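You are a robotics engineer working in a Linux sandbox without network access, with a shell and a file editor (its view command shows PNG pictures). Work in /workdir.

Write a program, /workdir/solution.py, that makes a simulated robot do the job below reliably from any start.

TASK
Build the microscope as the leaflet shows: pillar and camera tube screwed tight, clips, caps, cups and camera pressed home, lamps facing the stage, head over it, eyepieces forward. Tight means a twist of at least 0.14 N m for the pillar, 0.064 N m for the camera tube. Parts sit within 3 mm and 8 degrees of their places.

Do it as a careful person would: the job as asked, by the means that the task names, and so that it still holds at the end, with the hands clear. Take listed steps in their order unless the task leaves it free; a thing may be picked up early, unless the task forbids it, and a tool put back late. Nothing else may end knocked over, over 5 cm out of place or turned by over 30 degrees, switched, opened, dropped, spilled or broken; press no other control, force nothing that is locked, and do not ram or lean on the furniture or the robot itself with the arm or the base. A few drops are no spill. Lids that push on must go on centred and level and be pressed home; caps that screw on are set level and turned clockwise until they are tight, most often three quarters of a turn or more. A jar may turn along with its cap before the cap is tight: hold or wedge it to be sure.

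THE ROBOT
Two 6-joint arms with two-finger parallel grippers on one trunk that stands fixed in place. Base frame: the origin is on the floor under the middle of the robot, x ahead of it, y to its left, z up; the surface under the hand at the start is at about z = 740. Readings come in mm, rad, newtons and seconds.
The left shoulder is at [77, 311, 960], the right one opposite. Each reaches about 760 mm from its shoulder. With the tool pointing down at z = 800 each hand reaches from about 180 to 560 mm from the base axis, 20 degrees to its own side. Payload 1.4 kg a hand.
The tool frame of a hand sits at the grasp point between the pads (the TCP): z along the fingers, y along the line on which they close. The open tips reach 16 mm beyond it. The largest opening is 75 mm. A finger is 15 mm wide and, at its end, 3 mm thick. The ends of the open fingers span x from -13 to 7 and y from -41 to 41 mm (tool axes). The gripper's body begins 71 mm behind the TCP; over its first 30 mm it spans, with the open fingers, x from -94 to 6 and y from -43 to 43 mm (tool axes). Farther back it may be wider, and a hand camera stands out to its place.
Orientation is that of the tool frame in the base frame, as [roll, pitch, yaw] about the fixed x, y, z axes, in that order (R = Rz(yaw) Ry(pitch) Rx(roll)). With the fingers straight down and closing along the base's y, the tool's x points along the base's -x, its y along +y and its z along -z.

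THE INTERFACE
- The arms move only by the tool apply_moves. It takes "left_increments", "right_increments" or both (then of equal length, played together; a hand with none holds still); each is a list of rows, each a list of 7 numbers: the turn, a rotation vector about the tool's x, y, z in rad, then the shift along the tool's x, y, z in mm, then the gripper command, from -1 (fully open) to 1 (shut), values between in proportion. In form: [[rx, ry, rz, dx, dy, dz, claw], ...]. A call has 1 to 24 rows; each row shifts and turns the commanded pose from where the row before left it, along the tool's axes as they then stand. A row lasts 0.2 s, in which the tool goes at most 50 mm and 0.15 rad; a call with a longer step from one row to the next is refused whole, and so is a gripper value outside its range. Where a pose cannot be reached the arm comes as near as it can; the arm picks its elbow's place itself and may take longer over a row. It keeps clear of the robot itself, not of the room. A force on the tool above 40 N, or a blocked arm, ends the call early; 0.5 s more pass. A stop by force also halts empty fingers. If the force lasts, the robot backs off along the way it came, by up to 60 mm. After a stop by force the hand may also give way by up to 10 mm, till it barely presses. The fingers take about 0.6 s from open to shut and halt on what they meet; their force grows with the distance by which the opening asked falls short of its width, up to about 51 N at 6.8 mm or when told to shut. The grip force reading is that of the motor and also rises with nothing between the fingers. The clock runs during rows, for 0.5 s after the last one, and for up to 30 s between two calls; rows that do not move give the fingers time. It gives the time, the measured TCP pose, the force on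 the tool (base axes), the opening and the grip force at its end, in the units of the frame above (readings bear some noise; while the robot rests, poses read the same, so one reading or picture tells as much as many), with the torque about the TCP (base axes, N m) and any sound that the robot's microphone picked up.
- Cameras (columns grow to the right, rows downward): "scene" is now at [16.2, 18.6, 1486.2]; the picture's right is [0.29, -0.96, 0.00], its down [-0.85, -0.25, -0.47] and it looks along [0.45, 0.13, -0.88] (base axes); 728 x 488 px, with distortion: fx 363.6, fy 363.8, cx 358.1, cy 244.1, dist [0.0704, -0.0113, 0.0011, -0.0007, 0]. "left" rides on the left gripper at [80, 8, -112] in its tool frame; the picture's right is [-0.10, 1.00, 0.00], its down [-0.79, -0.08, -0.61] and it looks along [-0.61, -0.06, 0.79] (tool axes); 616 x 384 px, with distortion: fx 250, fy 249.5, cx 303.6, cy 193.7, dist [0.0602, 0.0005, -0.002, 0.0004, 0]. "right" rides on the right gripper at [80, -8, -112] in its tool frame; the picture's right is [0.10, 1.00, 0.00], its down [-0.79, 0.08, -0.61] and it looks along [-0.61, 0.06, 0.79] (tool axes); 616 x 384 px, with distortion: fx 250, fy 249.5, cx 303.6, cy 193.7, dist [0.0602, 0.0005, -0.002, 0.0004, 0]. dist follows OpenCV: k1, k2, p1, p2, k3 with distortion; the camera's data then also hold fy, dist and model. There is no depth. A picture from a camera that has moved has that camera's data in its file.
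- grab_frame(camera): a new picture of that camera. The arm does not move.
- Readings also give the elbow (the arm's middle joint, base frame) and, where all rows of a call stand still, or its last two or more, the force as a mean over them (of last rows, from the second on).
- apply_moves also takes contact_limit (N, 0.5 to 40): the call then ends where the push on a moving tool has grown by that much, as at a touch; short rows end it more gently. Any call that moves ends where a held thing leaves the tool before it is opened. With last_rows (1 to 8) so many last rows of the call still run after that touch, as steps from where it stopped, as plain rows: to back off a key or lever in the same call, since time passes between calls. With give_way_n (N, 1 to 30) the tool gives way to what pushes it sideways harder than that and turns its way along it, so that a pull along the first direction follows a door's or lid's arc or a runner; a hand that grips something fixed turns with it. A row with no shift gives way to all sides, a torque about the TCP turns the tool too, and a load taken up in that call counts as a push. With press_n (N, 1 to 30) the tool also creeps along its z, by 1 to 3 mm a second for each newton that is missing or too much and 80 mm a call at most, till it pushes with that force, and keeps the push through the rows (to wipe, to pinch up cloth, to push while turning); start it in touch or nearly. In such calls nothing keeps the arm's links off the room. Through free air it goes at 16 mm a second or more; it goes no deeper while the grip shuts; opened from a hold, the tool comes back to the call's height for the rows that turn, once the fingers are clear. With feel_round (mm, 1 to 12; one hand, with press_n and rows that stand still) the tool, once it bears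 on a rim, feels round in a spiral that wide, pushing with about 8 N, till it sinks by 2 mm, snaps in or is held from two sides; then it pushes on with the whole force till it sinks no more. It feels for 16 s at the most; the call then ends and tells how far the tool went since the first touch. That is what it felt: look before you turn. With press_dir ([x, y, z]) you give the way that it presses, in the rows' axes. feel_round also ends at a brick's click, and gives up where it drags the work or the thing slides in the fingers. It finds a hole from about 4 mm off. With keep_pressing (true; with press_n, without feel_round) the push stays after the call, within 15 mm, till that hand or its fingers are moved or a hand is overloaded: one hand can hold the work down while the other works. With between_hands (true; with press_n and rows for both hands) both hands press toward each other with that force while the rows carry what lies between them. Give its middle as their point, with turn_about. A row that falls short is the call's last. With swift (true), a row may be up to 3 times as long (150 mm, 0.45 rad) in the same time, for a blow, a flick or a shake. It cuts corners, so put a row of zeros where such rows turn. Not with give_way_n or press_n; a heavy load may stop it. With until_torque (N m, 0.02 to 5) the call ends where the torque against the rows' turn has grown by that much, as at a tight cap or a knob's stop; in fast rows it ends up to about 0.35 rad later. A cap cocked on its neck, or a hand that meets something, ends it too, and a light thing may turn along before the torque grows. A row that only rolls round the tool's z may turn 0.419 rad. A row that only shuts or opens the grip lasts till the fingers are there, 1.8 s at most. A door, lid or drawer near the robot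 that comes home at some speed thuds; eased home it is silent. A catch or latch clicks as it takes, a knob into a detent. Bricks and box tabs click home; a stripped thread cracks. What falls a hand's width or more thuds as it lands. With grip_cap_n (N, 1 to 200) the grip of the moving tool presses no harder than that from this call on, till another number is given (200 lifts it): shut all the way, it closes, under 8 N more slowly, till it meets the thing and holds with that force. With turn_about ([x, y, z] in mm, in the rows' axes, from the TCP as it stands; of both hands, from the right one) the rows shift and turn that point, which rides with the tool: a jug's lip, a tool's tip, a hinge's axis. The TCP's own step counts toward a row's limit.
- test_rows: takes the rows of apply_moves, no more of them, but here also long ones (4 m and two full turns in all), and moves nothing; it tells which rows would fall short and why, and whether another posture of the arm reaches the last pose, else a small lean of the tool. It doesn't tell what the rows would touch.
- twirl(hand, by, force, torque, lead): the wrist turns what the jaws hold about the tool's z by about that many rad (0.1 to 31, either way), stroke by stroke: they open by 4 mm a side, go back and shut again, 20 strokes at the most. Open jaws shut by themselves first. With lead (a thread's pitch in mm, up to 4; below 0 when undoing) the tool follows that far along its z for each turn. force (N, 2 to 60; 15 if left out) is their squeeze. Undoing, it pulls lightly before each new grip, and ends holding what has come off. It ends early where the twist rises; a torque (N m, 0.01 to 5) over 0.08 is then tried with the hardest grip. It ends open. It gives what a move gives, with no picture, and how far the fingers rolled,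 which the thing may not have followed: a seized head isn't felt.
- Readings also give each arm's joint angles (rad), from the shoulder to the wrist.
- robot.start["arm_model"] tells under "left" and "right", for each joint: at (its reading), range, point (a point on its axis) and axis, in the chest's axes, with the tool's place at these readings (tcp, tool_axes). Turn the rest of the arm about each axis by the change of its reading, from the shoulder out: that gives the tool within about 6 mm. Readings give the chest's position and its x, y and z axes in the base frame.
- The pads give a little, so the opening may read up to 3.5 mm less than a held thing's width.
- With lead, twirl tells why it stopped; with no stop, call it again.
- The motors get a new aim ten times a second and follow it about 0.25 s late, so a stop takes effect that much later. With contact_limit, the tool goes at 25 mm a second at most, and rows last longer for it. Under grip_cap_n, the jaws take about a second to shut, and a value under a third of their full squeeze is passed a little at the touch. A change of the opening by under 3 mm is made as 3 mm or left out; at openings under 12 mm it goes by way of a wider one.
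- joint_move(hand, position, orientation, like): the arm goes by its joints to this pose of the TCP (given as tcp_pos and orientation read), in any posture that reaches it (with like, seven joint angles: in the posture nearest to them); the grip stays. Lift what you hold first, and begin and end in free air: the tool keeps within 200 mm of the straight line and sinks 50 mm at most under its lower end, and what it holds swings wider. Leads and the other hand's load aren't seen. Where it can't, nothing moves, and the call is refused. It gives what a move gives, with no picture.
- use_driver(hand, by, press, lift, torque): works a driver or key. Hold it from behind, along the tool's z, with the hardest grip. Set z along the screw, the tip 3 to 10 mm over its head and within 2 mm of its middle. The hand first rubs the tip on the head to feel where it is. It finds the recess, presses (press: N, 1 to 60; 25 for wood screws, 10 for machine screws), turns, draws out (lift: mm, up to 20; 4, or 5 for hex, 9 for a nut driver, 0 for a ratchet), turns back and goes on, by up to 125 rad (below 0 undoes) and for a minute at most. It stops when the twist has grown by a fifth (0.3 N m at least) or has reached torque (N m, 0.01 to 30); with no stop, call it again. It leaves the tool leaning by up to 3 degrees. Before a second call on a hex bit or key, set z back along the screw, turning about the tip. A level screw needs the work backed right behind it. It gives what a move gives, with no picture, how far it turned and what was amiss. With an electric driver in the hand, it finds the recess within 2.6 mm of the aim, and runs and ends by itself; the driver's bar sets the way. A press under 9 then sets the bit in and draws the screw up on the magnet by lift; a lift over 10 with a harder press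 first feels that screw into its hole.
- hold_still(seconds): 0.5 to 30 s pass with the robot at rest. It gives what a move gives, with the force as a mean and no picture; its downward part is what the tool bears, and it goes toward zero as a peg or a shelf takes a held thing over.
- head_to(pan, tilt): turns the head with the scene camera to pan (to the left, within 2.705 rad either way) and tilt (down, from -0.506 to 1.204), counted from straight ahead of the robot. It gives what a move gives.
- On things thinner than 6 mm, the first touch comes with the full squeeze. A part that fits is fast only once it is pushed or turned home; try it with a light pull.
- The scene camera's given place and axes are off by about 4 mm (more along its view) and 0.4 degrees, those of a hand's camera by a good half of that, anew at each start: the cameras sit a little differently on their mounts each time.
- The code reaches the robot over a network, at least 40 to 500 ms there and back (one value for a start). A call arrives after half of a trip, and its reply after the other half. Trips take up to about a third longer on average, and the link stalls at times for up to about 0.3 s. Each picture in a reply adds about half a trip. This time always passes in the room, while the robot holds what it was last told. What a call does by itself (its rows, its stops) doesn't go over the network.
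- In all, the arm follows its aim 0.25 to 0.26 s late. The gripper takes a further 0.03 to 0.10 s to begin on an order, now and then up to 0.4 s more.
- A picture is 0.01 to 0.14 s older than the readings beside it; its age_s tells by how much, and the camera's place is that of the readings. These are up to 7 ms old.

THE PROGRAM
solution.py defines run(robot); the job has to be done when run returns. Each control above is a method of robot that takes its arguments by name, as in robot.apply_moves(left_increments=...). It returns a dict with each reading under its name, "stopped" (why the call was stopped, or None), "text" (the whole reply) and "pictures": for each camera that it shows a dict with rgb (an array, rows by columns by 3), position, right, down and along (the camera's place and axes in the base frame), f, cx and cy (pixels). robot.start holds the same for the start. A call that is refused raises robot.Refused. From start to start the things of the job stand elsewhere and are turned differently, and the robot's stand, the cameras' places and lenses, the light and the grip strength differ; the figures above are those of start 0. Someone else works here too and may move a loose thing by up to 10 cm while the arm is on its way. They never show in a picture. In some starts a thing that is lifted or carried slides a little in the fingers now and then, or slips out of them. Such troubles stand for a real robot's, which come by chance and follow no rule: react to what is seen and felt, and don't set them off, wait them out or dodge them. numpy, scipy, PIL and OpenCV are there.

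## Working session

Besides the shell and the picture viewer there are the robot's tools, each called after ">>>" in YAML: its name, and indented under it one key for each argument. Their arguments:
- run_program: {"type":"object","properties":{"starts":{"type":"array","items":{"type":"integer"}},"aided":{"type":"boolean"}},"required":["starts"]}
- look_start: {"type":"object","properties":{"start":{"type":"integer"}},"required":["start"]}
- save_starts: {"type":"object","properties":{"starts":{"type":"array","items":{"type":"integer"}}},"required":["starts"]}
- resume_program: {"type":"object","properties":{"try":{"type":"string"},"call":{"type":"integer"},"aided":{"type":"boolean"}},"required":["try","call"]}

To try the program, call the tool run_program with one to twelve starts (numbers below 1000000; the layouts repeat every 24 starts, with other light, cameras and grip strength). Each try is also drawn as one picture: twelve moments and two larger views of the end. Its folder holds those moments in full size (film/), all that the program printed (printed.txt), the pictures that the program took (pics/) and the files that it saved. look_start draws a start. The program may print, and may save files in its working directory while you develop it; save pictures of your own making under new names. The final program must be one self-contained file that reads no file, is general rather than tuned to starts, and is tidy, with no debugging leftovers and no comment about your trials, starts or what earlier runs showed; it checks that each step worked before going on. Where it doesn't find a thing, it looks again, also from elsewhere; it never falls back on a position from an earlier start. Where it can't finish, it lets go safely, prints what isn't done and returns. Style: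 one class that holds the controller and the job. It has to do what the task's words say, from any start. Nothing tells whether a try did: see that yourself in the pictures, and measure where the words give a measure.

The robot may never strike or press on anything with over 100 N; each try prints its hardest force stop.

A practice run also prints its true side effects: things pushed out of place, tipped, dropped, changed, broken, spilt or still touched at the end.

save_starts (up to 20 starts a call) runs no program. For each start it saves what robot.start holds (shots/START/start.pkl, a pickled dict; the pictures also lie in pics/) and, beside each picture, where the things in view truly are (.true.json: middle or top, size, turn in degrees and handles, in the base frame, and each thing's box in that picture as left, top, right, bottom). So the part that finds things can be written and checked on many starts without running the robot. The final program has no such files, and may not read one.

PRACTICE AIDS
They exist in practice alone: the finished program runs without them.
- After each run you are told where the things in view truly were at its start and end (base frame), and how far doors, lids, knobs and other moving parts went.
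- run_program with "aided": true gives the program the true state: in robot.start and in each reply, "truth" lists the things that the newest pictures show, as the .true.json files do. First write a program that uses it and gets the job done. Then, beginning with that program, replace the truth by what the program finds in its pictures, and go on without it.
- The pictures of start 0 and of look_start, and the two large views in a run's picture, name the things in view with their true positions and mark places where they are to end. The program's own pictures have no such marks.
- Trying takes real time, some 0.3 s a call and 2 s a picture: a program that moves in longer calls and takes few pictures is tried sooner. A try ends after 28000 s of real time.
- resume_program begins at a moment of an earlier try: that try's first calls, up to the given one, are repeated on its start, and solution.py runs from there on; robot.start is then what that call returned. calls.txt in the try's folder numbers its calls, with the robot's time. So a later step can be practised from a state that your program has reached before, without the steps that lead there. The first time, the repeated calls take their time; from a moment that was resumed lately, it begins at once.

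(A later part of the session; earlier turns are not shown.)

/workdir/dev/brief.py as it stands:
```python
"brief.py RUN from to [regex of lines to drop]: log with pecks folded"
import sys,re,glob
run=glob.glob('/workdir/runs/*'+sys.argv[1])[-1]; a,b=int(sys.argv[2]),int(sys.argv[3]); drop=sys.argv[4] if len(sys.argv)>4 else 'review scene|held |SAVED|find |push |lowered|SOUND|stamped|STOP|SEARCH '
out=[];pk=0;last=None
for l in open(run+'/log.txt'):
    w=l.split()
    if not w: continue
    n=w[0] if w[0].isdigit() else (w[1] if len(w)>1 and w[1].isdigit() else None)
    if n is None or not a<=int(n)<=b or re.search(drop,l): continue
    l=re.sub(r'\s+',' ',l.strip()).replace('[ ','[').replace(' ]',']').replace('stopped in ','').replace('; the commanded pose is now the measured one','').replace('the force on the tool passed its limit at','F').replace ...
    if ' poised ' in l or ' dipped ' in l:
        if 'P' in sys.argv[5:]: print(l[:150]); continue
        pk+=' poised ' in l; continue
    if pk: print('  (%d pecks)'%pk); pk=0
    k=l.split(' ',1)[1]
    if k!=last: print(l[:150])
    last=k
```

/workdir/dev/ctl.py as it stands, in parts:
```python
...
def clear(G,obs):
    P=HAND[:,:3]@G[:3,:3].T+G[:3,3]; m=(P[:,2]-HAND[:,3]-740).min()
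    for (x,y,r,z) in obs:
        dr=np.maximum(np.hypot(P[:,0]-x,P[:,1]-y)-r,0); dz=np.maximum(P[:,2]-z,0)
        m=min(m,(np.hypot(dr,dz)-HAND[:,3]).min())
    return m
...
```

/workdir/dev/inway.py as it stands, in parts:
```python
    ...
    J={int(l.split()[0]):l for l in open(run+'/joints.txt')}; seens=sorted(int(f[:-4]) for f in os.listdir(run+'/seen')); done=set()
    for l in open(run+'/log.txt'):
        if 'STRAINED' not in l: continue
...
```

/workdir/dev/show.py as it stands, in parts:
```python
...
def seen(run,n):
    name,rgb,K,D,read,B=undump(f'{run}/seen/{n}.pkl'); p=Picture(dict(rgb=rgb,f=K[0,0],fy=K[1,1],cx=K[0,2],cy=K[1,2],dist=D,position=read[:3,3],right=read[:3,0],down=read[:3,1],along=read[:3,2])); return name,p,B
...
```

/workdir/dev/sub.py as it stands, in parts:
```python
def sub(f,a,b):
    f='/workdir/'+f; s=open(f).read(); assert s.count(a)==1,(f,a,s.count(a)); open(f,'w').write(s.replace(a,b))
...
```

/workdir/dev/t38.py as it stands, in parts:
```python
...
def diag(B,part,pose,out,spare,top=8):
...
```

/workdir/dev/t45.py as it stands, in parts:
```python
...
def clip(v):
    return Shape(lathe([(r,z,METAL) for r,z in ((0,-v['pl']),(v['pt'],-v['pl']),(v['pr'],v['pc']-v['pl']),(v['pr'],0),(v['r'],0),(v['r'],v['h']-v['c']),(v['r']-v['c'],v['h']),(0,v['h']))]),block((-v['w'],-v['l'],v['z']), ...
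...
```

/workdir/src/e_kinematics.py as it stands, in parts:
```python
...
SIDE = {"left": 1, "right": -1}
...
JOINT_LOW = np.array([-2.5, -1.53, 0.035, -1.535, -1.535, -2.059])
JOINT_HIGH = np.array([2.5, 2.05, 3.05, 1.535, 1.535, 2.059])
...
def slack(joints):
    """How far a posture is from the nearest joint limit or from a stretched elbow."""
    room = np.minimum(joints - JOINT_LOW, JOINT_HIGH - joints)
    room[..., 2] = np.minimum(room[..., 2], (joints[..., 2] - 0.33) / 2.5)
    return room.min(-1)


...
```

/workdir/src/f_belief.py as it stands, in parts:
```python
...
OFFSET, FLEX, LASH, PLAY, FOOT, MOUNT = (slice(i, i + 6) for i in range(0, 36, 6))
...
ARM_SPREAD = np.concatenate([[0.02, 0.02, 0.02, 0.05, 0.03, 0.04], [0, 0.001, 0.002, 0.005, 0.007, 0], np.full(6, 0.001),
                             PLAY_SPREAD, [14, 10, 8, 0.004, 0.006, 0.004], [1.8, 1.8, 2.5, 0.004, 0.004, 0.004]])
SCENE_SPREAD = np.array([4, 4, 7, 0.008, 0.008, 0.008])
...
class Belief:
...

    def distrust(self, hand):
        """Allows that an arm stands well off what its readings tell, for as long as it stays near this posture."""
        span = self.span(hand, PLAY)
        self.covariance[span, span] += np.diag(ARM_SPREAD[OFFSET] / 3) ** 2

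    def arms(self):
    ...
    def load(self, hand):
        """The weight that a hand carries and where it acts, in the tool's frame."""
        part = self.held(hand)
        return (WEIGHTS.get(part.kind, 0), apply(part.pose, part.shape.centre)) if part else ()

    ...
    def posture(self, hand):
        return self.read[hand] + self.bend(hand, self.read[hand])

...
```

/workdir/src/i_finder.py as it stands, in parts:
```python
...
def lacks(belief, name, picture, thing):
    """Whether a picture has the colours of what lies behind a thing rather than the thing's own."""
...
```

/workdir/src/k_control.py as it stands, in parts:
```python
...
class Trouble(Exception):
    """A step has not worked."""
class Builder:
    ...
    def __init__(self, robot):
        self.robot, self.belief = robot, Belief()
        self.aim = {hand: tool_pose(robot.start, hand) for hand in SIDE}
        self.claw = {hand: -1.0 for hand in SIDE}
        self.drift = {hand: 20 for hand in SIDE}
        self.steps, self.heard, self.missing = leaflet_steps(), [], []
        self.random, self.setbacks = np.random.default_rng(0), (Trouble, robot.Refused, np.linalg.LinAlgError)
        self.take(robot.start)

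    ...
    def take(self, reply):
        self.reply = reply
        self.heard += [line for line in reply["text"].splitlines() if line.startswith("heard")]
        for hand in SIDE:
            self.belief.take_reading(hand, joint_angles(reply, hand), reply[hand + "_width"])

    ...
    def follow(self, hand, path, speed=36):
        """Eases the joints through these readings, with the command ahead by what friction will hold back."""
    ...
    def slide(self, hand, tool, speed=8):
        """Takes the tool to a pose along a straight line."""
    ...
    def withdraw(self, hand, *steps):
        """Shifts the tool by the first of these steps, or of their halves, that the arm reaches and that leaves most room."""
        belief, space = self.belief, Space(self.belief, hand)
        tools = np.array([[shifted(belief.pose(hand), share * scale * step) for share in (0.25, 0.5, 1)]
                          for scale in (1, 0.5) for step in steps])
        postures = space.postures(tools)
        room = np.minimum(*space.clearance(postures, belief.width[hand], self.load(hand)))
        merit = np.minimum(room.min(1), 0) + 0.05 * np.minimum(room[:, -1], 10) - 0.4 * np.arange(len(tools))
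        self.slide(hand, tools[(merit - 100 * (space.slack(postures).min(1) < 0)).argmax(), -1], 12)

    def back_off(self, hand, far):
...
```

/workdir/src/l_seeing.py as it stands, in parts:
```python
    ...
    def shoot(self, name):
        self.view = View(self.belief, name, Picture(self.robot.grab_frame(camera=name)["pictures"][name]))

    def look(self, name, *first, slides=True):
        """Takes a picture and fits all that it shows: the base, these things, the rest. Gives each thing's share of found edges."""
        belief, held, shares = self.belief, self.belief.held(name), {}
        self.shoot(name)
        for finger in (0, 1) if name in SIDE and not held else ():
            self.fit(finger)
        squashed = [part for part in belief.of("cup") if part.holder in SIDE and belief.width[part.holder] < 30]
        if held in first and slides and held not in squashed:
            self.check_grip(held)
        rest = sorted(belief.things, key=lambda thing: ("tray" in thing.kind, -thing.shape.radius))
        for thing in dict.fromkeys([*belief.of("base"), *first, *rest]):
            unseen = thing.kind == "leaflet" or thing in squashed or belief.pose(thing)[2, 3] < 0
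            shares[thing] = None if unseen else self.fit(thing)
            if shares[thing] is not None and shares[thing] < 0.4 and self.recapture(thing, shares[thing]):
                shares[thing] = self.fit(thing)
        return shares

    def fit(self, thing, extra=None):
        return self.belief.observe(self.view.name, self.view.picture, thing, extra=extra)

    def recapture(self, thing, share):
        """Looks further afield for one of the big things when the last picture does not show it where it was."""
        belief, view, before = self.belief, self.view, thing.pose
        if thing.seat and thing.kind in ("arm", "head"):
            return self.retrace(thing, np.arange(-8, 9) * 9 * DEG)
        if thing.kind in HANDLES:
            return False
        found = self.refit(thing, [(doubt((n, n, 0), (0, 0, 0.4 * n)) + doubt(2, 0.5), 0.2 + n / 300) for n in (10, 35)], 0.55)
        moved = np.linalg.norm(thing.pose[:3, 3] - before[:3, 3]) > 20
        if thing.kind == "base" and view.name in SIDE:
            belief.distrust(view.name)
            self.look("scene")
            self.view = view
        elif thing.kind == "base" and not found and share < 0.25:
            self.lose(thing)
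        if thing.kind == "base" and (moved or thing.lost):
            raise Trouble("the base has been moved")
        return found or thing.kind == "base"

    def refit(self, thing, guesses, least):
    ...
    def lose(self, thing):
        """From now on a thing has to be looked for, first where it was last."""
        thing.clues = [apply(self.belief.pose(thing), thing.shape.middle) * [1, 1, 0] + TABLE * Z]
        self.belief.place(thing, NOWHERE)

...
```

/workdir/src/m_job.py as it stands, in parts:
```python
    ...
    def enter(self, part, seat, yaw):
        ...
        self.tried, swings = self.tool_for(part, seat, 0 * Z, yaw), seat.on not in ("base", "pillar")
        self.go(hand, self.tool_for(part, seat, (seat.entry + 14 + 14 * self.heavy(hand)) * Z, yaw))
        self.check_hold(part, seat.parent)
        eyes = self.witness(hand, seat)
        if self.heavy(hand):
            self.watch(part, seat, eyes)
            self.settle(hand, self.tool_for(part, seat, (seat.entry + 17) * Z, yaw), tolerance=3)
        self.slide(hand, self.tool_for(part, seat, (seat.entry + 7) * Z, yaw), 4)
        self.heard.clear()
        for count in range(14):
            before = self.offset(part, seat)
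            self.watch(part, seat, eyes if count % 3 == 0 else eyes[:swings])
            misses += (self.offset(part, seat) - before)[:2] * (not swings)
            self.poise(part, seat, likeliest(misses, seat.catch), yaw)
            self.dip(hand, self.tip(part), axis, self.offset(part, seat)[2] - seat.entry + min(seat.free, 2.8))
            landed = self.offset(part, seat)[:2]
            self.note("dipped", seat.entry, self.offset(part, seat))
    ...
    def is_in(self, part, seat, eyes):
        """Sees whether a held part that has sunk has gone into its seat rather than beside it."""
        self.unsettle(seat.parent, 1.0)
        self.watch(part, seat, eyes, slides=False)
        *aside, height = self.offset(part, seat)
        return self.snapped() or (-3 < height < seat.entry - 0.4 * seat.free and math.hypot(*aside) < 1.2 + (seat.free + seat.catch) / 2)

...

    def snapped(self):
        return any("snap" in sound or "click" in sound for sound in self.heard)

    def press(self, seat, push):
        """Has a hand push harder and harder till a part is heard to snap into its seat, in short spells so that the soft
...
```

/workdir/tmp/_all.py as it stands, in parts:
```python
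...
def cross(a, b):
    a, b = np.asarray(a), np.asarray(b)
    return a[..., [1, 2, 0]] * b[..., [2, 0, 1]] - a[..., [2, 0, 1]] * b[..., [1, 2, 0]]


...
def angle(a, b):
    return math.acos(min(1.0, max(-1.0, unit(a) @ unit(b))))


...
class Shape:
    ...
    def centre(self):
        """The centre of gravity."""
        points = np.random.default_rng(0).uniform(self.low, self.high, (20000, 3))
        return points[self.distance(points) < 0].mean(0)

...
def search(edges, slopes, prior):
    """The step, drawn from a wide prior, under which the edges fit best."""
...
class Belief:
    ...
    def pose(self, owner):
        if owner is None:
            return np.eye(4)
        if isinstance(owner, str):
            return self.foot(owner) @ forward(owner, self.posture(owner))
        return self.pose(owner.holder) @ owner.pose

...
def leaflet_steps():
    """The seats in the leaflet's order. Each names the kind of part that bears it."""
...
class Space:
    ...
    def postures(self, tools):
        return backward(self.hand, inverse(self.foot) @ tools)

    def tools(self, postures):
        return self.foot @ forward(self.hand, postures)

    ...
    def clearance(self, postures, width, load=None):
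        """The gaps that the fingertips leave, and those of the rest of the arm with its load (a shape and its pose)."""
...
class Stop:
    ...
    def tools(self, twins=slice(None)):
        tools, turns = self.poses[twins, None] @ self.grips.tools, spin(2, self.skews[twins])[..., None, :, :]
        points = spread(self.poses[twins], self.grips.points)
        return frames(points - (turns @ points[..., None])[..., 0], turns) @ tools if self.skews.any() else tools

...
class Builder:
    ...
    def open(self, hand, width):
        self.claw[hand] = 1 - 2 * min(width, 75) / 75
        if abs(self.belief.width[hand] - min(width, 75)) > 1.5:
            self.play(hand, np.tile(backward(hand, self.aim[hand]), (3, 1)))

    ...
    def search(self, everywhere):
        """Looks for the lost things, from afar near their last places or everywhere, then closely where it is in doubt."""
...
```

View /workdir/tmp/m.png

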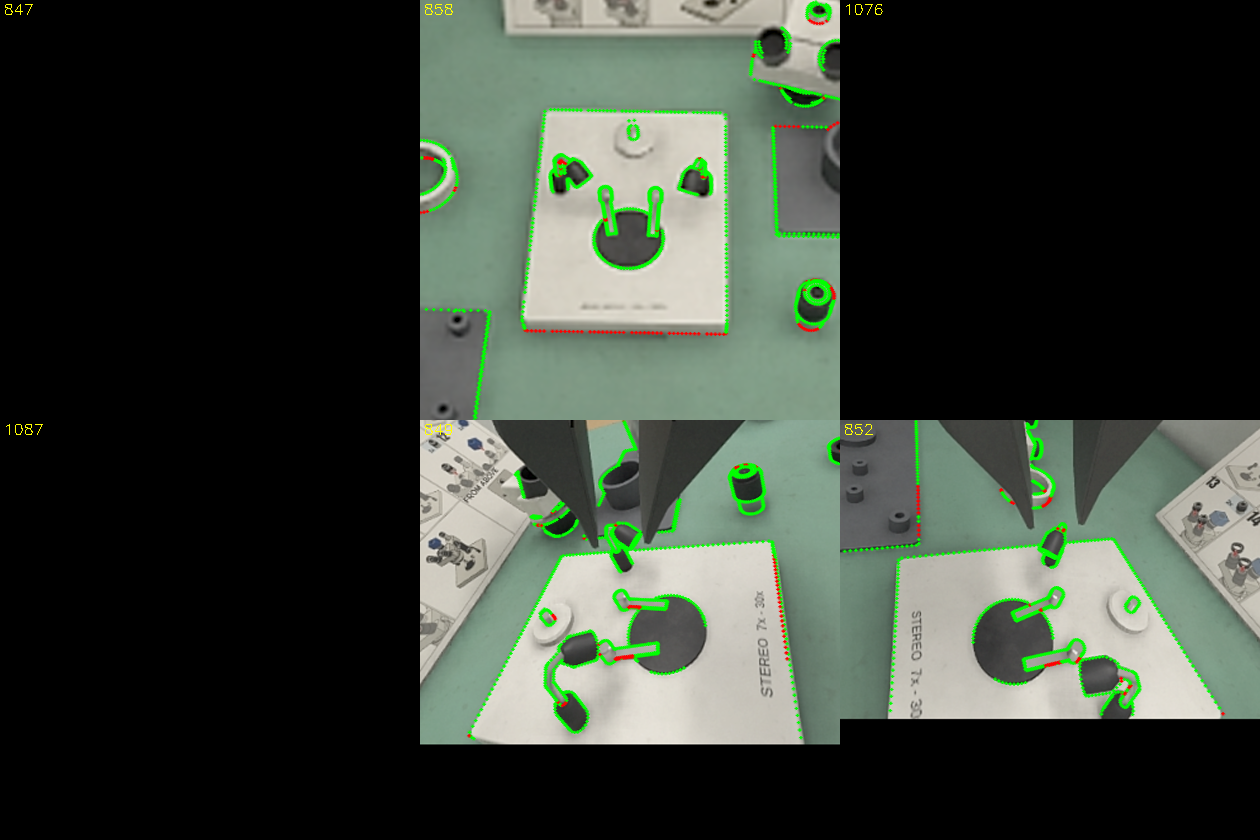

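```bash
cd /workdir/runs/035_start14; ls pics | grep png | awk -F_ '($1+0>835 && $1+0<866) || ($1+0>924 && $1+0<934) || ($1+0>1068 && $1+0<1100)' | tr '\n' ' '; grep -E "^ *(84[0-5]|107[0-4]|108[3-7]) " calls.txt | tr '\n' ';'; grep -E "^(10[789][0-9]) " log.txt | cut -c1-140 | head -20; python - <<'EOF'
import cv2,glob,numpy as np
fs=[f for f in sorted(glob.glob('pics/*.png')) if int(f[5:].split('_')[0]) in (843,861,860,929,930,1072,1073,1086,1085)]
ims=[cv2.resize(cv2.imread(f),(480,310)) for f in fs]
for f,i in zip(fs,ims): cv2.putText(i,f[5:],(3,14),0,0.5,(0,255,255),1)
while len(ims)%3: ims.append(ims[0]*0)
cv2.imwrite('/workdir/tmp/m.png',np.vstack([np.hstack(ims[i:i+3]) for i in range(0,len(ims),3)]))
EOF
```

```text
836_right.png 843_left.png 847_scene.png 848_left.png 850_left.png 862_left.png 926_right.png 840 1457.2 s joint_move;841 1458.5 s apply_moves;842 1463.9 s apply_moves;843 1465.1 s apply_moves;844 1465.1 s grab_frame;845 1470.8 s apply_moves;1070 1925.5 s joint_move;1071 1930.7 s apply_moves;1072 1932.1 s apply_moves;1073 1932.2 s grab_frame;1074 1937.7 s apply_moves;1083 1955.8 s grab_frame;1084 1961.4 s apply_moves;1085 1963.8 s apply_moves;1086 1963.9 s grab_frame;1087 1964.1 s grab_frame;1073 TROUBLE the base has been moved
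1075 SEARCH False (base)
1076 find base 0.60 1.20 True False
1086 TROUBLE the base has been moved
1086 SEARCH False (base)
1087 find base 0.60 1.21 True False
1098 TROUBLE the base has been moved
1098 SEARCH False (base)
1099 find base 0.60 1.21 True False
```

View /workdir/tmp/m.png

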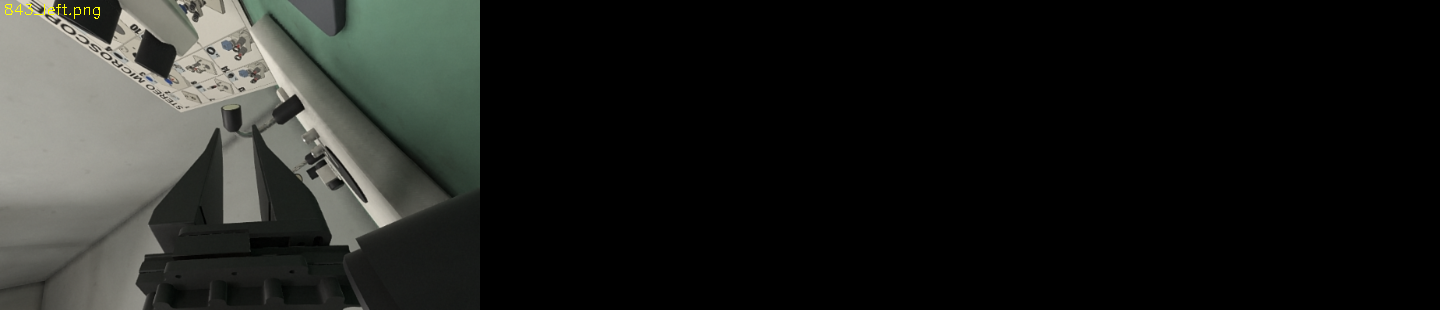

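```bash
cd /workdir/dev; D='review|SAVED|find |lowered|poised|dipped|push|SOUND|retrace|STOP'; python brief.py 035_start19 1028 1200 "$D" | head -40; awk '$1>=1040 && $1<=1062' ../runs/035_start19/joints.txt | cut -c1-150 | sed -E 's/ +/ /g; s/fr \[[^]]*\]//'
```

```text
1028 confirm cap 0.85 [0.1 0.2 0.3] tilt 0.10 yaw 0.00 ~[0.5 0. 0.1] t0/0 y174.0 z929.0
1028 == DONE cap
1028 plan head 11.25 ((right 90.44))
1041 grasp head [-0.5 0.1 -1.6|0.8 0.0 0.6] 29.60 30.00
1043 held 0.28 28.90
1044 TROUBLE the right arm stopped: row 24 (right hand): the arm was blocked
1045 TROUBLE in recovery the right arm stopped: row 9 (right hand): the arm was blocked
1048 TROUBLE in recovery the right arm stopped: row 10 (right hand): the arm was blocked
1048 plan head 4.35 ((left 67.11))
1050 TROUBLE the right arm stopped: row 24 (right hand): the arm was blocked
1056 held 0.12 28.90
1057 STRAINED (-5.00 49.00 29.00 -24.00 -15.00 32.00)
1062 down [18.8 -3.4 24.9|-2.2 -3.4 1.1]
1066 plan head 7.18 ((left 15.89))
1071 TROUBLE the head has been moved
1073 SEARCH False (head)
1084 SEARCHED () MB 284
1084 plan head 7.73 ((left 7.94))
1093 grasp head [0.9 0.3 -1.1|0.0 -0.1 0.1] 29.80 30.00
1094 TROUBLE the left arm stopped: row 13 (left hand): the arm was blocked
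1095 TROUBLE in recovery the left arm stopped: row 10 (left hand): the arm was blocked
1096 TROUBLE in recovery the left arm stopped: row 9 (left hand): the arm was blocked
1098 plan head 1.29 ((left 7.93))
1100 TROUBLE the left arm stopped: row 9 (left hand): the arm was blocked
1101 TROUBLE in recovery the left arm stopped: row 9 (left hand): the arm was blocked
1104 plan head 1.10 ((left 7.93))
1111 STRAINED (-5.00 39.00 53.00 79.00 -28.00 -20.00)
1112 STRAINED (-2.00 43.00 36.00 89.00 -6.00 -9.00)
1113 TROUBLE something is in the way at the head
1114 SEARCH False (tube)
1134 SEARCHED (tube[-32. 442. -0.]) MB 284
1138 held 0.01 69.80
1139 STRAINED (-5.00 66.00 30.00 28.00 0.00 4.00)
1144 down [38.3 2.0 24.5|0.3 -6.5 0.3]
1147 TROUBLE in recovery the head has been moved
1149 SEARCH False (head)
1166 SEARCHED (head LOST) MB 284
1166 SEARCH True (head)
1040 r lag [ 5. 1. -1. 13. 10. 0.]  tcp [ 711.9 -149.7 772.6] w 43.8 f [ 2.3 0.4 -0.5]
1041 r lag [ 5. 1. 2. -1. 10. 3.]  tcp [ 710.8 -149.8 771.5] w 29.6 f [-2.6 -0.8 -1. ]
1042 r lag [ 2. -20. 14. -37. 26. -23.]  tcp [ 703.7 -149.6 807.9] w 28.9 f [ 4.9 -0.4 -8.6]
1044 r lag [ 1. 62. 45. 81. 9. -55.]  tcp [575.7 83.4 914. ] w 28.9 f [-0.3 -0.1 -6.2]
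1045 r lag [ 0. 62. 44. 85. 8. -54.]  tcp [566.2 75.6 958.1] w 28.3 f [ 1.3 -0.2 -3. ]
1046 r lag [ 0. 61. 44. 82. 6. -56.]  tcp [559.1 67. 993. ] w 28.9 f [ 0.2 -0.1 -0.8]
1047 r lag [ -0. 60. 44. 81. 8. -53.]  tcp [ 552.3 50.8 1010.3] w 28.9 f [ 1. 0.3 -3.6]
1048 r lag [ 0. 56. 42. 66. 9. -43.]  tcp [ 536.5 33.1 1015.4] w 28.9 f [-0.3 -1. -5.4]
1050 r lag [ 2. 40. 39. 81. 9. -32.]  tcp [ 461.6 -207.5 1213.5] w 28.9 f [-0.7 0.4 -5.4]
1051 r lag [ 2. 75. -40. 126. 4. -30.]  tcp [ 455.9 -208.6 1272.2] w 28.9 f [-1.6 0.5 -9.2]
1054 r lag [ -5. 25. 16. -66. -18. 5.]  tcp [ 540. -241.7 861.3] w 28.9 f [ 0.3 1.1 -4.5]
1057 r lag [ -5. 49. 29. -24. -15. 32.]  tcp [ 553.3 -241.8 853.1] w 28.9 f [-2.2 0.5 2. ]
1058 r lag [ 0. 4. 5. -13. -2. 15.]  tcp [ 554. -242. 854.3] w 28.9 f [ 0.3 0.2 -4.8]
1059 r lag [ 0. 57. 12. 7. -5. 22.]  tcp [ 557.7 -242.3 852.5] w 28.9 f [-5.2 0.3 -1.6]
1060 r lag [-2. 61. 12. 12. -7. 22.]  tcp [ 558.4 -243. 852.9] w 28.9 f [-5. -0.2 1. ]
1061 r lag [-2. 64. 12. 14. -7. 22.]  tcp [ 558.5 -243. 852.3] w 28.9 f [-4.4 0.2 2.4]
1062 r lag [-2. 65. 12. 25. -8. 26.]  tcp [ 559.6 -243. 851.9] w 28.9 f [-6. -0.1 3.1]
```

```bash
cd /workdir/dev; cat > t51.py <<'EOF'
from show import *
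import re
print('centre',SHAPES['head'].centre.round(1),SHAPES['arm'].centre.round(1))
for run in sorted(glob.glob('/workdir/runs/03[345]_start*')):
    L=open(run+'/log.txt').read().split('\n'); seens=sorted(int(f[:-4]) for f in os.listdir(run+'/seen'))
    for i,l in enumerate(L):
        if ' grasp head' not in l: continue
        n=int(l.split()[0]); s=[k for k in seens if k>n][:6]; out=[]
        for k in s:
            try: name,p,B=seen(run,k)
            except Exception as e: break
            hd=B.of('head')[0]
            if hd.holder not in SIDE: break
            T=B.pose(hd.holder); P=B.pose(hd); r=P[:3,:3]@(hd.shape.centre-hd.pinched); m=cross(r,-Z)
            if not out: out.append('%s pt%s'%(hd.holder[0],hd.pinched.round().astype(int)))
            out.append('x%.0f t%.0f up%.0f m(%.0f %.0f %.0f)'%(T[0,3],angle(T[:3,2],-Z)/DEG,angle(P[:3,2],Z)/DEG,*(m@T[:3,:3])))
        if out:
            ev=[re.sub(r'\s+',' ',x)[:60] for x in L[i+1:i+22] if re.search('MOVED head|TROUBLE',x)][:2]; held=[x.split()[2] for x in L[i+1:i+22] if ' held ' in x][:2]
            print(run[-11:],n,out[0],out[1],'|',out[-1],held,ev)
EOF
python t51.py
```

```text
centre [  0.4 -10.8  27.6] [  0.1 -37.9  20.8]
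/033_start0 1768 r pt[ 37 -39  42] x484 t23 up82 m(-14 -8 -6) | x384 t66 up8 m(-8 35 25) ['0.75', '0.50'] ['1779 TROUBLE the arm is not seen where it was', '1780 TROUBLE in recovery there is no place to lay the clip d']
/033_start1 1129 r pt[ 0 -4 46] x498 t35 up4 m(-1 -8 1) | x438 t38 up1 m(-1 -7 0) ['0.52', '0.51'] []
033_start12 585 r pt[ 0 -4 46] x381 t27 up3 m(-0 -8 0) | x398 t28 up3 m(-0 -8 0) ['0.53', '0.53'] ['604 TROUBLE the head has been moved']
033_start12 635 r pt[ 0 -4 46] x310 t14 up59 m(-0 12 0) | x380 t14 up59 m(-0 12 0) ['0.58', '0.58'] []
033_start12 661 r pt[ 0 -4 46] x372 t28 up58 m(-0 12 0) | x377 t28 up58 m(0 12 0) ['0.62', '0.61'] []
033_start12 693 r pt[ 0 -4 46] x378 t29 up59 m(0 12 0) | x378 t28 up58 m(0 12 0) ['0.59', '0.60'] []
033_start12 723 r pt[ 0 -4 46] x377 t29 up59 m(0 12 0) | x380 t28 up58 m(0 12 0) ['0.61', '0.59'] []
033_start12 754 r pt[ 0 -4 46] x376 t29 up59 m(0 12 0) | x380 t28 up58 m(0 12 0) ['0.61', '0.60'] []
033_start12 784 r pt[ 0 -4 46] x375 t29 up58 m(0 12 0) | x379 t29 up58 m(0 12 0) ['0.58', '0.59'] ['803 TROUBLE the head has been moved', '816 TROUBLE the right arm stopped: stopped in row 9 (right h']
033_start12 1399 r pt[-28 -50  72] x439 t70 up77 m(36 -5 -26) | x393 t75 up1 m(-6 40 27) ['0.68', '0.13'] []
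033_start13 1355 l pt[ 0 -4 46] x453 t71 up6 m(1 5 -1) | x453 t71 up6 m(1 5 -1) ['0.42', 'stopped'] ['1359 TROUBLE the left arm stopped: stopped in row 8 (left ha', '1390 TROUBLE the arm is not seen where it was']
033_start13 1382 r pt[ 0  6 38] x584 t31 up70 m(1 -4 -1) | x389 t34 up71 m(-0 -4 0) ['0.49', '0.39'] ['1390 TROUBLE the arm is not seen where it was', '1392 TROUBLE in recovery the right arm finds no free way']
033_start13 1418 r pt[ 0 18 48] x413 t6 up62 m(0 -5 0) | x583 t62 up4 m(0 27 -1) ['0.68', '0.66'] ['1433 TROUBLE the arm is not seen where it was', '1435 TROUBLE in recovery the right arm finds no free way']
033_start13 1459 r pt[ 0 -4 46] x284 t3 up49 m(0 -9 0) | x364 t42 up4 m(-0 6 0) ['0.74', '0.71'] ['1500 MOVED head 0.59 0.71 [2.7 -4.5 -4.5|0.1 0.8 0.1]']
033_start13 1491 l pt[ 0 -4 46] x358 t48 up6 m(1 5 -1) | x597 t48 up6 m(-1 5 0) ['0.68', '0.70'] ['1500 MOVED head 0.59 0.71 [2.7 -4.5 -4.5|0.1 0.8 0.1]']
033_start13 1754 l pt[ 0  6 48] x369 t34 up5 m(1 15 -0) | x324 t35 up6 m(-1 15 -0) ['0.72', '0.74'] ['1763 TROUBLE the arm is not seen where it was', '1769 MOVED head 0.18 0.67 [-0.2 0.6 -4.5|2.3 -0.1 -0.7]']
033_start16 703 r pt[  0   0 -11] x705 t47 up85 m(1 35 18) | x573 t25 up105 m(-5 39 8) ['0.34'] ['708 TROUBLE the clip has been moved', '743 TROUBLE in recovery there is no place to lay the head do']
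033_start16 806 l pt[-37 -39  42] x319 t29 up83 m(-12 9 8) | x471 t59 up4 m(-14 -36 -24) ['0.65', '0.77'] ['812 MOVED head 0.64 0.79 [-1.0 0.5 -2.6|3.0 0.5 -0.6]']
033_start16 882 l pt[ 0 -4 46] x339 t28 up3 m(-0 -8 -0) | x334 t27 up3 m(-1 -8 0) ['0.50', '0.56'] ['891 TROUBLE the arm is not seen where it was']
033_start16 918 l pt[ 0 18 48] x341 t43 up2 m(-0 -29 1) | x328 t43 up2 m(-0 -29 1) ['0.52', '0.55'] ['928 TROUBLE the arm is not seen where it was']
033_start16 961 l pt[ 0 -4 46] x325 t36 up3 m(-1 -7 1) | x329 t36 up2 m(-1 -7 1) ['0.49', '0.54'] ['970 TROUBLE the arm is not seen where it was']
033_start18 1184 r pt[ 0  6 48] x422 t54 up2 m(-1 17 -0) | x301 t6 up59 m(0 -9 0) ['0.72', '0.71'] ['1194 TROUBLE the arm is not seen where it was', '1214 TROUBLE the right arm finds no free way']
033_start18 1223 r pt[ 0 -4 46] x306 t22 up59 m(0 -12 0) | x289 t34 up4 m(1 6 -0) ['0.69', '0.70'] ['1248 TROUBLE something is in the way at the head', '1255 TROUBLE the head has been moved']
/033_start3 1252 r pt[ 0 -4 46] x505 t35 up4 m(-1 -8 1) | x421 t37 up1 m(-1 -7 1) ['0.52', '0.53'] ['1277 TROUBLE the right arm stopped: stopped in row 5 (right ']
/033_start4 1265 r pt[ 37 -39  42] x403 t63 up6 m(-11 35 24) | x381 t64 up9 m(-13 34 25) ['0.72', '0.64'] ['1268 TROUBLE the right arm stopped: stopped in row 24 (right', '1274 MOVED head 0.54 0.63 [-1.1 -0.2 -2.8|-1.4 4.8 0.2]']
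/033_start4 1302 r pt[ 0 -4 46] x432 t72 up3 m(1 6 -1) | x337 t12 up63 m(0 -13 -0) ['0.44', '0.48'] ['1310 TROUBLE the right arm stopped: stopped in row 18 (right', '1313 TROUBLE in recovery the right arm stopped: stopped in r']
/033_start4 1339 r pt[ 0 18 48] x321 t27 up63 m(1 -5 -0) | x325 t25 up65 m(0 -6 -0) ['0.54', '0.64'] ['1343 TROUBLE the right arm stopped: stopped in row 24 (right', '1344 TROUBLE in recovery the right arm stopped: stopped in r']
/033_start6 948 r pt[ 0 18 48] x727 t53 up70 m(-0 -9 1) | x651 t23 up125 m(-5 -31 12) ['0.48', '0.51'] ['952 TROUBLE the clip has been moved']
/033_start8 1767 r pt[ 0 18 48] x725 t70 up7 m(0 26 0) | x747 t107 up30 m(0 35 0) [] ['1768 TROUBLE the right arm stopped: stopped in row 11 (right', '1769 TROUBLE in recovery there is no place to lay the clip d']
035_start10 1373 r pt[-28 -50  72] x637 t57 up3 m(35 21 -24) | x438 t76 up1 m(24 23 -35) ['0.75', '0.75'] ['1379 MOVED head 0.22 0.75 69.69 [-15.9 12.2 -3.5|8.4 14.0 10']
035_start11 971 r pt[ 0  4 37] x683 t49 up67 m(0 -3 -0) | x289 t56 up60 m(0 -1 -1) ['0.62', '0.54'] ['988 TROUBLE the right arm finds no free way']
035_start11 1003 r pt[ 0 -9 44] x317 t19 up61 m(0 -13 1) | x512 t41 up1 m(0 2 -0) ['0.69', '0.73'] []
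035_start15 1353 r pt[-37 -39  42] x582 t64 up4 m(12 36 -25) | x440 t71 up2 m(10 38 -26) ['0.61', '0.61'] ['1408 TROUBLE something is in the way at the head']
035_start19 1041 r pt[-28 -50  72] x704 t57 up65 m(14 -33 -53) | x541 t50 up84 m(15 -39 29) ['0.28', '0.12'] ['1044 TROUBLE the right arm stopped: stopped in row 24 (right', '1045 TROUBLE in recovery the right arm stopped: stopped in r']
035_start19 1093 l pt[-28 -50  72] x429 t46 up47 m(16 24 25) | x268 t122 up115 m(14 24 23) [] ['1094 TROUBLE the left arm stopped: stopped in row 13 (left h', '1095 TROUBLE in recovery the left arm stopped: stopped in ro']
035_start19 1228 l pt[-37 -39  42] x374 t38 up94 m(-4 16 11) | x379 t69 up1 m(-11 -37 -26) ['0.62', '0.00'] []
035_start20 1111 r pt[ 0 -3 46] x582 t25 up8 m(-1 -10 1) | x424 t32 up1 m(-0 -8 0) ['0.53', '0.53'] []
035_start21 1074 r pt[ 0 -3 46] x467 t38 up1 m(-0 -8 0) | x468 t39 up1 m(-0 -8 0) ['0.49', '0.59'] []
035_start22 988 r pt[ 0  7 47] x709 t60 up1 m(0 17 0) | x452 t61 up1 m(1 18 -0) ['0.65', '0.65'] []
035_start23 1297 l pt[ 0 -9 44] x393 t44 up1 m(0 2 -0) | x456 t45 up1 m(0 2 -0) ['0.68', '0.66'] []
/035_start4 1103 r pt[ 0  7 47] x468 t44 up2 m(-0 -18 1) | x509 t45 up0 m(-0 -18 1) ['0.56', '0.58'] []
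/035_start5 1062 r pt[ 28 -50  72] x732 t80 up20 m(-14 22 19) | x371 t35 up66 m(3 -22 -2) ['0.77', '0.57'] ['1064 MOVED head 0.37 0.77 94.84 [-12.5 -14.0 -7.8|-10.0 13.6', '1067 MOVED head 0.33 0.57 103.62 [-8.0 -14.4 -8.1|-10.5 9.5 ']
/035_start5 1121 r pt[ 37 -39  42] x369 t20 up81 m(-15 -8 0) | x524 t89 up1 m(-0 36 27) ['0.66', '0.40'] []
/035_start9 1185 l pt[ 0 -9 44] x272 t15 up1 m(-1 -1 0) | x428 t15 up1 m(-0 -2 0) ['0.60', '0.65'] []
```

```bash
cd /workdir/dev; cat t21.py | head -60; ls ../runs | tr '\n' ' ' | cut -c1-1500
```

```text
import os
from lib import *
cv2.setNumThreads(1)
for s in map(int,sys.argv[1:]):
    B=found_belief(s); base=B.of('base')[0]; t0=time.time(); line=[]; done=[base]
    for group in leaflet_steps():
        for i,seat in enumerate(group):
            ps=[t for t in done if t.kind==seat.on]; seat.parent=ps[i%len(ps)]
            c=[t for t in B.of(seat.kind) if t not in done]; c.sort(key=lambda t:t.lost); part=c[0]
            if part.lost: line.append(seat.kind+' ?')
            else:
                cost,legs=plan(B,part,seat_stops(B,part,seat)); S=B.pose(seat.parent)@seat.pose; near,upon=neighbours(B,part)
                if not legs and seat.on in('head','tube','eyepiece'):
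                    head=B.of('head')[0]
                    for y in (30,-30,60,-60):
                        head.pose=about_z(head.seat.pose,y*DEG); line.append('y%d %.1f'%(y,plan(B,part,seat_stops(B,part,seat))[0])); head.pose=head.seat.pose
                for t in near if not legs else ():
                    c0,l0=plan(B,t,table_stops(B,t,[B.pose(part)[:3,3]])); line.append('aside %s %.1f'%(t.kind,c0))
                    if l0: t.pose=l0[0].goal; cost,legs=plan(B,part,seat_stops(B,part,seat))
                    if legs: line.append('now %.1f'%cost); break
                def d(l): return l.hand[0].upper()+'%d>%d'%tuple(np.degrees(np.arccos(-p[2,2].clip(-1,1)))+.5 for p in ((part.pose if l is legs[0] else l.start.poses[0])@l.take,l.goal@l.grip))
                if upon or cost>float(os.environ.get('OVER',11)): line.append('%s %s %.0f '%(seat.kind[:4],part.pose[:2,3].round().astype(int),cost)+','.join(map(d,legs))+(' y%d'%round(np.degrees(rotvec(inverse(S)@legs[-1].end.poses[0])[2])) if legs and legs[-1].end.cost else '')+(' UPON %s'%[t.kind for t in upon] if upon else '')+(' near %s'%[t.kind for t in near] if not legs else ''))
            part.holder,part.pose,part.seat=seat.parent,seat.pose.copy(),seat; done.append(part)
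    print('%d (%d,%d) %.0fs: '%(s,*base.pose[:2,3],time.time()-t0)+' | '.join(line),flush=True)
003_start2 004_start2 005_start2 006_start0 006_start2 007_start11 007_start23 007_start9 008_start2 008_start23 010_start2 011_start0 011_start1 011_start10 011_start11 011_start13 011_start3 011_start4 011_start5 011_start6 011_start7 011_start8 011_start9 012_start12 012_start14 012_start15 012_start16 012_start17 012_start18 012_start19 012_start20 012_start21 012_start22 012_start23 013_start1 014_start0 015_start1 016_start1 017_start1 018_start1 019_start0 020_start0 021_start0 022_start0 023_start0 024_start0 025_start0 026_start0 027_start0 028_start1 028_start2 028_start3 029_start0 030_start0 031_start0 031_start1 031_start17 031_start2 031_start21 031_start3 032_start1 032_start121 032_start25 032_start49 032_start73 032_start97 033_start0 033_start1 033_start12 033_start13 033_start16 033_start17 033_start18 033_start2 033_start3 033_start4 033_start6 033_start8 034_start1 035_start10 035_start11 035_start14 035_start15 035_start19 035_start20 035_start21 035_start22 035_start23 035_start4 035_start5 035_start9 
```

```bash
cd /workdir; cp -r src bak/src_0300; cd dev; grep -n "def turned" -A6 ../src/a_geometry.py; grep -n "def backward" -A28 ../src/e_kinematics.py | tail -22; grep -n "def slack" -A4 ../src/e_kinematics.py; python - <<'EOF'
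from sub import *
# --- scene camera never gets over-sure; the base is only lost when the mat shows where it should be
sub('src/f_belief.py','''    def distrust(self, hand):
        """Allows that an arm stands well off what its readings tell, for as long as it stays near this posture."""
        span = self.span(hand, PLAY)
        self.covariance[span, span] += np.diag(ARM_SPREAD[OFFSET] / 3) ** 2
''','''    def distrust(self, name, share=1 / 3):
        """Allows that a camera stands off its known place; a hand's only for as long as its arm stays near this posture."""
        span, spread_ = (self.span(name, PLAY), ARM_SPREAD[OFFSET]) if name in SIDE else (self.span(name), SCENE_SPREAD)
        self.covariance[span, span] += np.diag(share * spread_) ** 2
''')
sub('src/l_seeing.py','''        self.shoot(name)
        for finger in''','''        self.shoot(name)
        belief.distrust("scene", 0.06 * (name == "scene"))
        for finger in''')
sub('src/l_seeing.py','''        if thing.kind == "base" and view.name in SIDE:
            belief.distrust(view.name)
            self.look("scene")
            self.view = view
        elif thing.kind == "base" and not found and share < 0.25:
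            self.lose(thing)
        if thing.kind == "base" and (moved or thing.lost):
            raise Trouble("the base has been moved")
        return found or thing.kind == "base"
''','''        if thing.kind != "base":
            return found
        belief.distrust(view.name)
        if view.name in SIDE:
            self.look("scene")
            self.view = view
        elif not found and (self.fit(thing) or 0) < 0.3 and lacks(belief, view.name, view.picture, thing):
            self.lose(thing)
        if moved or thing.lost:
            raise Trouble("the base has been moved")
        return True
''')
sub('src/l_seeing.py','def recapture(self, thing, share):','def recapture(self, thing):')
sub('src/l_seeing.py','self.recapture(thing, shares[thing])','self.recapture(thing)')
# --- snap / pop
sub('src/k_control.py','self.steps, self.heard, self.missing = leaflet_steps(), [], []','self.steps, self.snapped, self.missing = leaflet_steps(), False, []')
sub('src/k_control.py','''        self.heard += [line for line in reply["text"].splitlines() if line.startswith("heard")]
''','''        for sound in re.findall("snap|click|pop", "".join(re.findall("^heard.*", reply["text"], re.MULTILINE))):
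            self.snapped = sound != "pop"
''')
sub('src/m_job.py','''    def snapped(self):
        return any("snap" in sound or "click" in sound for sound in self.heard)

''','')
s=open('/workdir/src/m_job.py').read().replace('self.snapped()','self.snapped').replace('self.heard.clear()','self.snapped = False'); open('/workdir/src/m_job.py','w').write(s)
# --- withdraw never gives up
sub('src/k_control.py','''        """Shifts the tool by the first of these steps, or of their halves, that the arm reaches and that leaves most room."""
''','''        """Shifts the tool by the first of these steps, or of their halves, that leaves most room, as far as the arm reaches."""
''')
sub('src/k_control.py','''        postures = space.postures(tools)
        room = np.minimum(*space.clearance(postures, belief.width[hand], self.load(hand)))
        merit = np.minimum(room.min(1), 0) + 0.05 * np.minimum(room[:, -1], 10) - 0.4 * np.arange(len(tools))
        self.slide(hand, tools[(merit - 100 * (space.slack(postures).min(1) < 0)).argmax(), -1], 12)
''','''        reads = np.clip(space.postures(tools) - space.bend, JOINT_LOW + 0.02, JOINT_HIGH - 0.02)
        room = np.minimum(*space.clearance(reads + space.bend, belief.width[hand], self.load(hand)))
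        astray = np.linalg.norm((space.tools(reads + space.bend) - tools)[..., :3, 3], axis=-1).max(1)
        merit = np.minimum(room.min(1), 0) + 0.05 * np.minimum(room[:, -1], 10) - 0.4 * np.arange(len(tools)) - 0.5 * astray
        self.follow(hand, reads[merit.argmax()], 12)
''')
EOF
head -20 ../src/a_geometry.py; grep -n "def lacks" -A16 ../src/i_finder.py
```

```text
63:def turned(pose, vector, about):
64-    r = rot(vector)
65-    return frame(about + r @ (pose[:3, 3] - about), r @ pose[:3, :3])
66-
67-
68-def nudged(pose, step):
69-    """The pose shifted by step[:3] and turned in place by step[3:], both in the outer frame's axes."""
61-    out, up = np.hypot(w[..., 0], w[..., 1]) - 20 - WRIST * np.sin(pitch), w[..., 2] - WRIST * np.cos(pitch)
62-    fore = np.linalg.norm(FOREARM)
63-    cosine = (out ** 2 + up ** 2 - UPPER_ARM ** 2 - fore ** 2) / (2 * UPPER_ARM * fore)
64-    bend = np.arccos(np.clip(cosine, -1, 1))
65-    lift = np.arctan2(out, up) - np.arctan2(fore * np.sin(bend), UPPER_ARM + fore * np.cos(bend))
66-    elbow = bend - math.atan2(FOREARM[0], FOREARM[2])
67-    return np.stack([yaw, lift, elbow - 3 * np.maximum(cosine - 1, 0), pitch - lift - elbow,
68-                     -np.arcsin(np.clip(r[..., 1, 2], -1, 1)), np.arctan2(r[..., 1, 0], r[..., 1, 1])], -1)
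69-
70-
71-def slack(joints):
72-    """How far a posture is from the nearest joint limit or from a stretched elbow."""
73-    room = np.minimum(joints - JOINT_LOW, JOINT_HIGH - joints)
74-    room[..., 2] = np.minimum(room[..., 2], (joints[..., 2] - 0.33) / 2.5)
75-    return room.min(-1)
76-
77-
78-def jacobian(hand, joints, point=None):
79-    """The step of the tool, taken at a point, for a turn of each joint."""
80-    tool, points, axes = skeleton(hand, joints)
81-    return np.vstack([cross(axes, (tool[:3, 3] if point is None else point) - points).T, axes.T])
82-
71:def slack(joints):
72-    """How far a posture is from the nearest joint limit or from a stretched elbow."""
73-    room = np.minimum(joints - JOINT_LOW, JOINT_HIGH - joints)
74-    room[..., 2] = np.minimum(room[..., 2], (joints[..., 2] - 0.33) / 2.5)
75-    return room.min(-1)
import contextlib
import functools
import math
from types import SimpleNamespace

import cv2
import numpy as np
from scipy.ndimage import map_coordinates
from scipy.sparse.csgraph import dijkstra
from scipy.spatial import ConvexHull
from scipy.spatial.distance import cdist
from scipy.spatial.transform import Rotation

X, Y, Z = np.eye(3)
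DEG = math.pi / 180


# ---------------------------------------------------------------- rigid motions (mm, rad)

def unit(v):
315:def lacks(belief, name, picture, thing):
316-    """Whether a picture has the colours of what lies behind a thing rather than the thing's own."""
317-    scene, camera, index = belief.scene(), belief.camera(name, picture)[0], belief.things.index(thing)
318-    inside = apply(inverse(camera) @ scene[index][1], Stencil.of(thing.kind)[0].points[:100])
319-    pixels, (_, material, owner) = picture.project(inside), cast(scene, camera, unit(inside))
320-    behind = cast(scene[:index] + scene[index + 1:], camera, unit(inside))[1]
321-    seen = (owner == index) & picture.contains(pixels, 3) & (inside[:, 2] > 20) & (behind < HAND) & (behind != material)
322-    if seen.sum() < 30:
323-        return False
324-    tint = tints(picture.sample(pixels[None, seen])[0], belief.greens[name])
325-    own, other = (likeness(tint, *TINTS[which[seen]].swapaxes(0, 1)) for which in (material, behind))
326-    return np.mean(other > own + 8) > 0.6
327-
328-
329-TRACE = []
330-
331-
```

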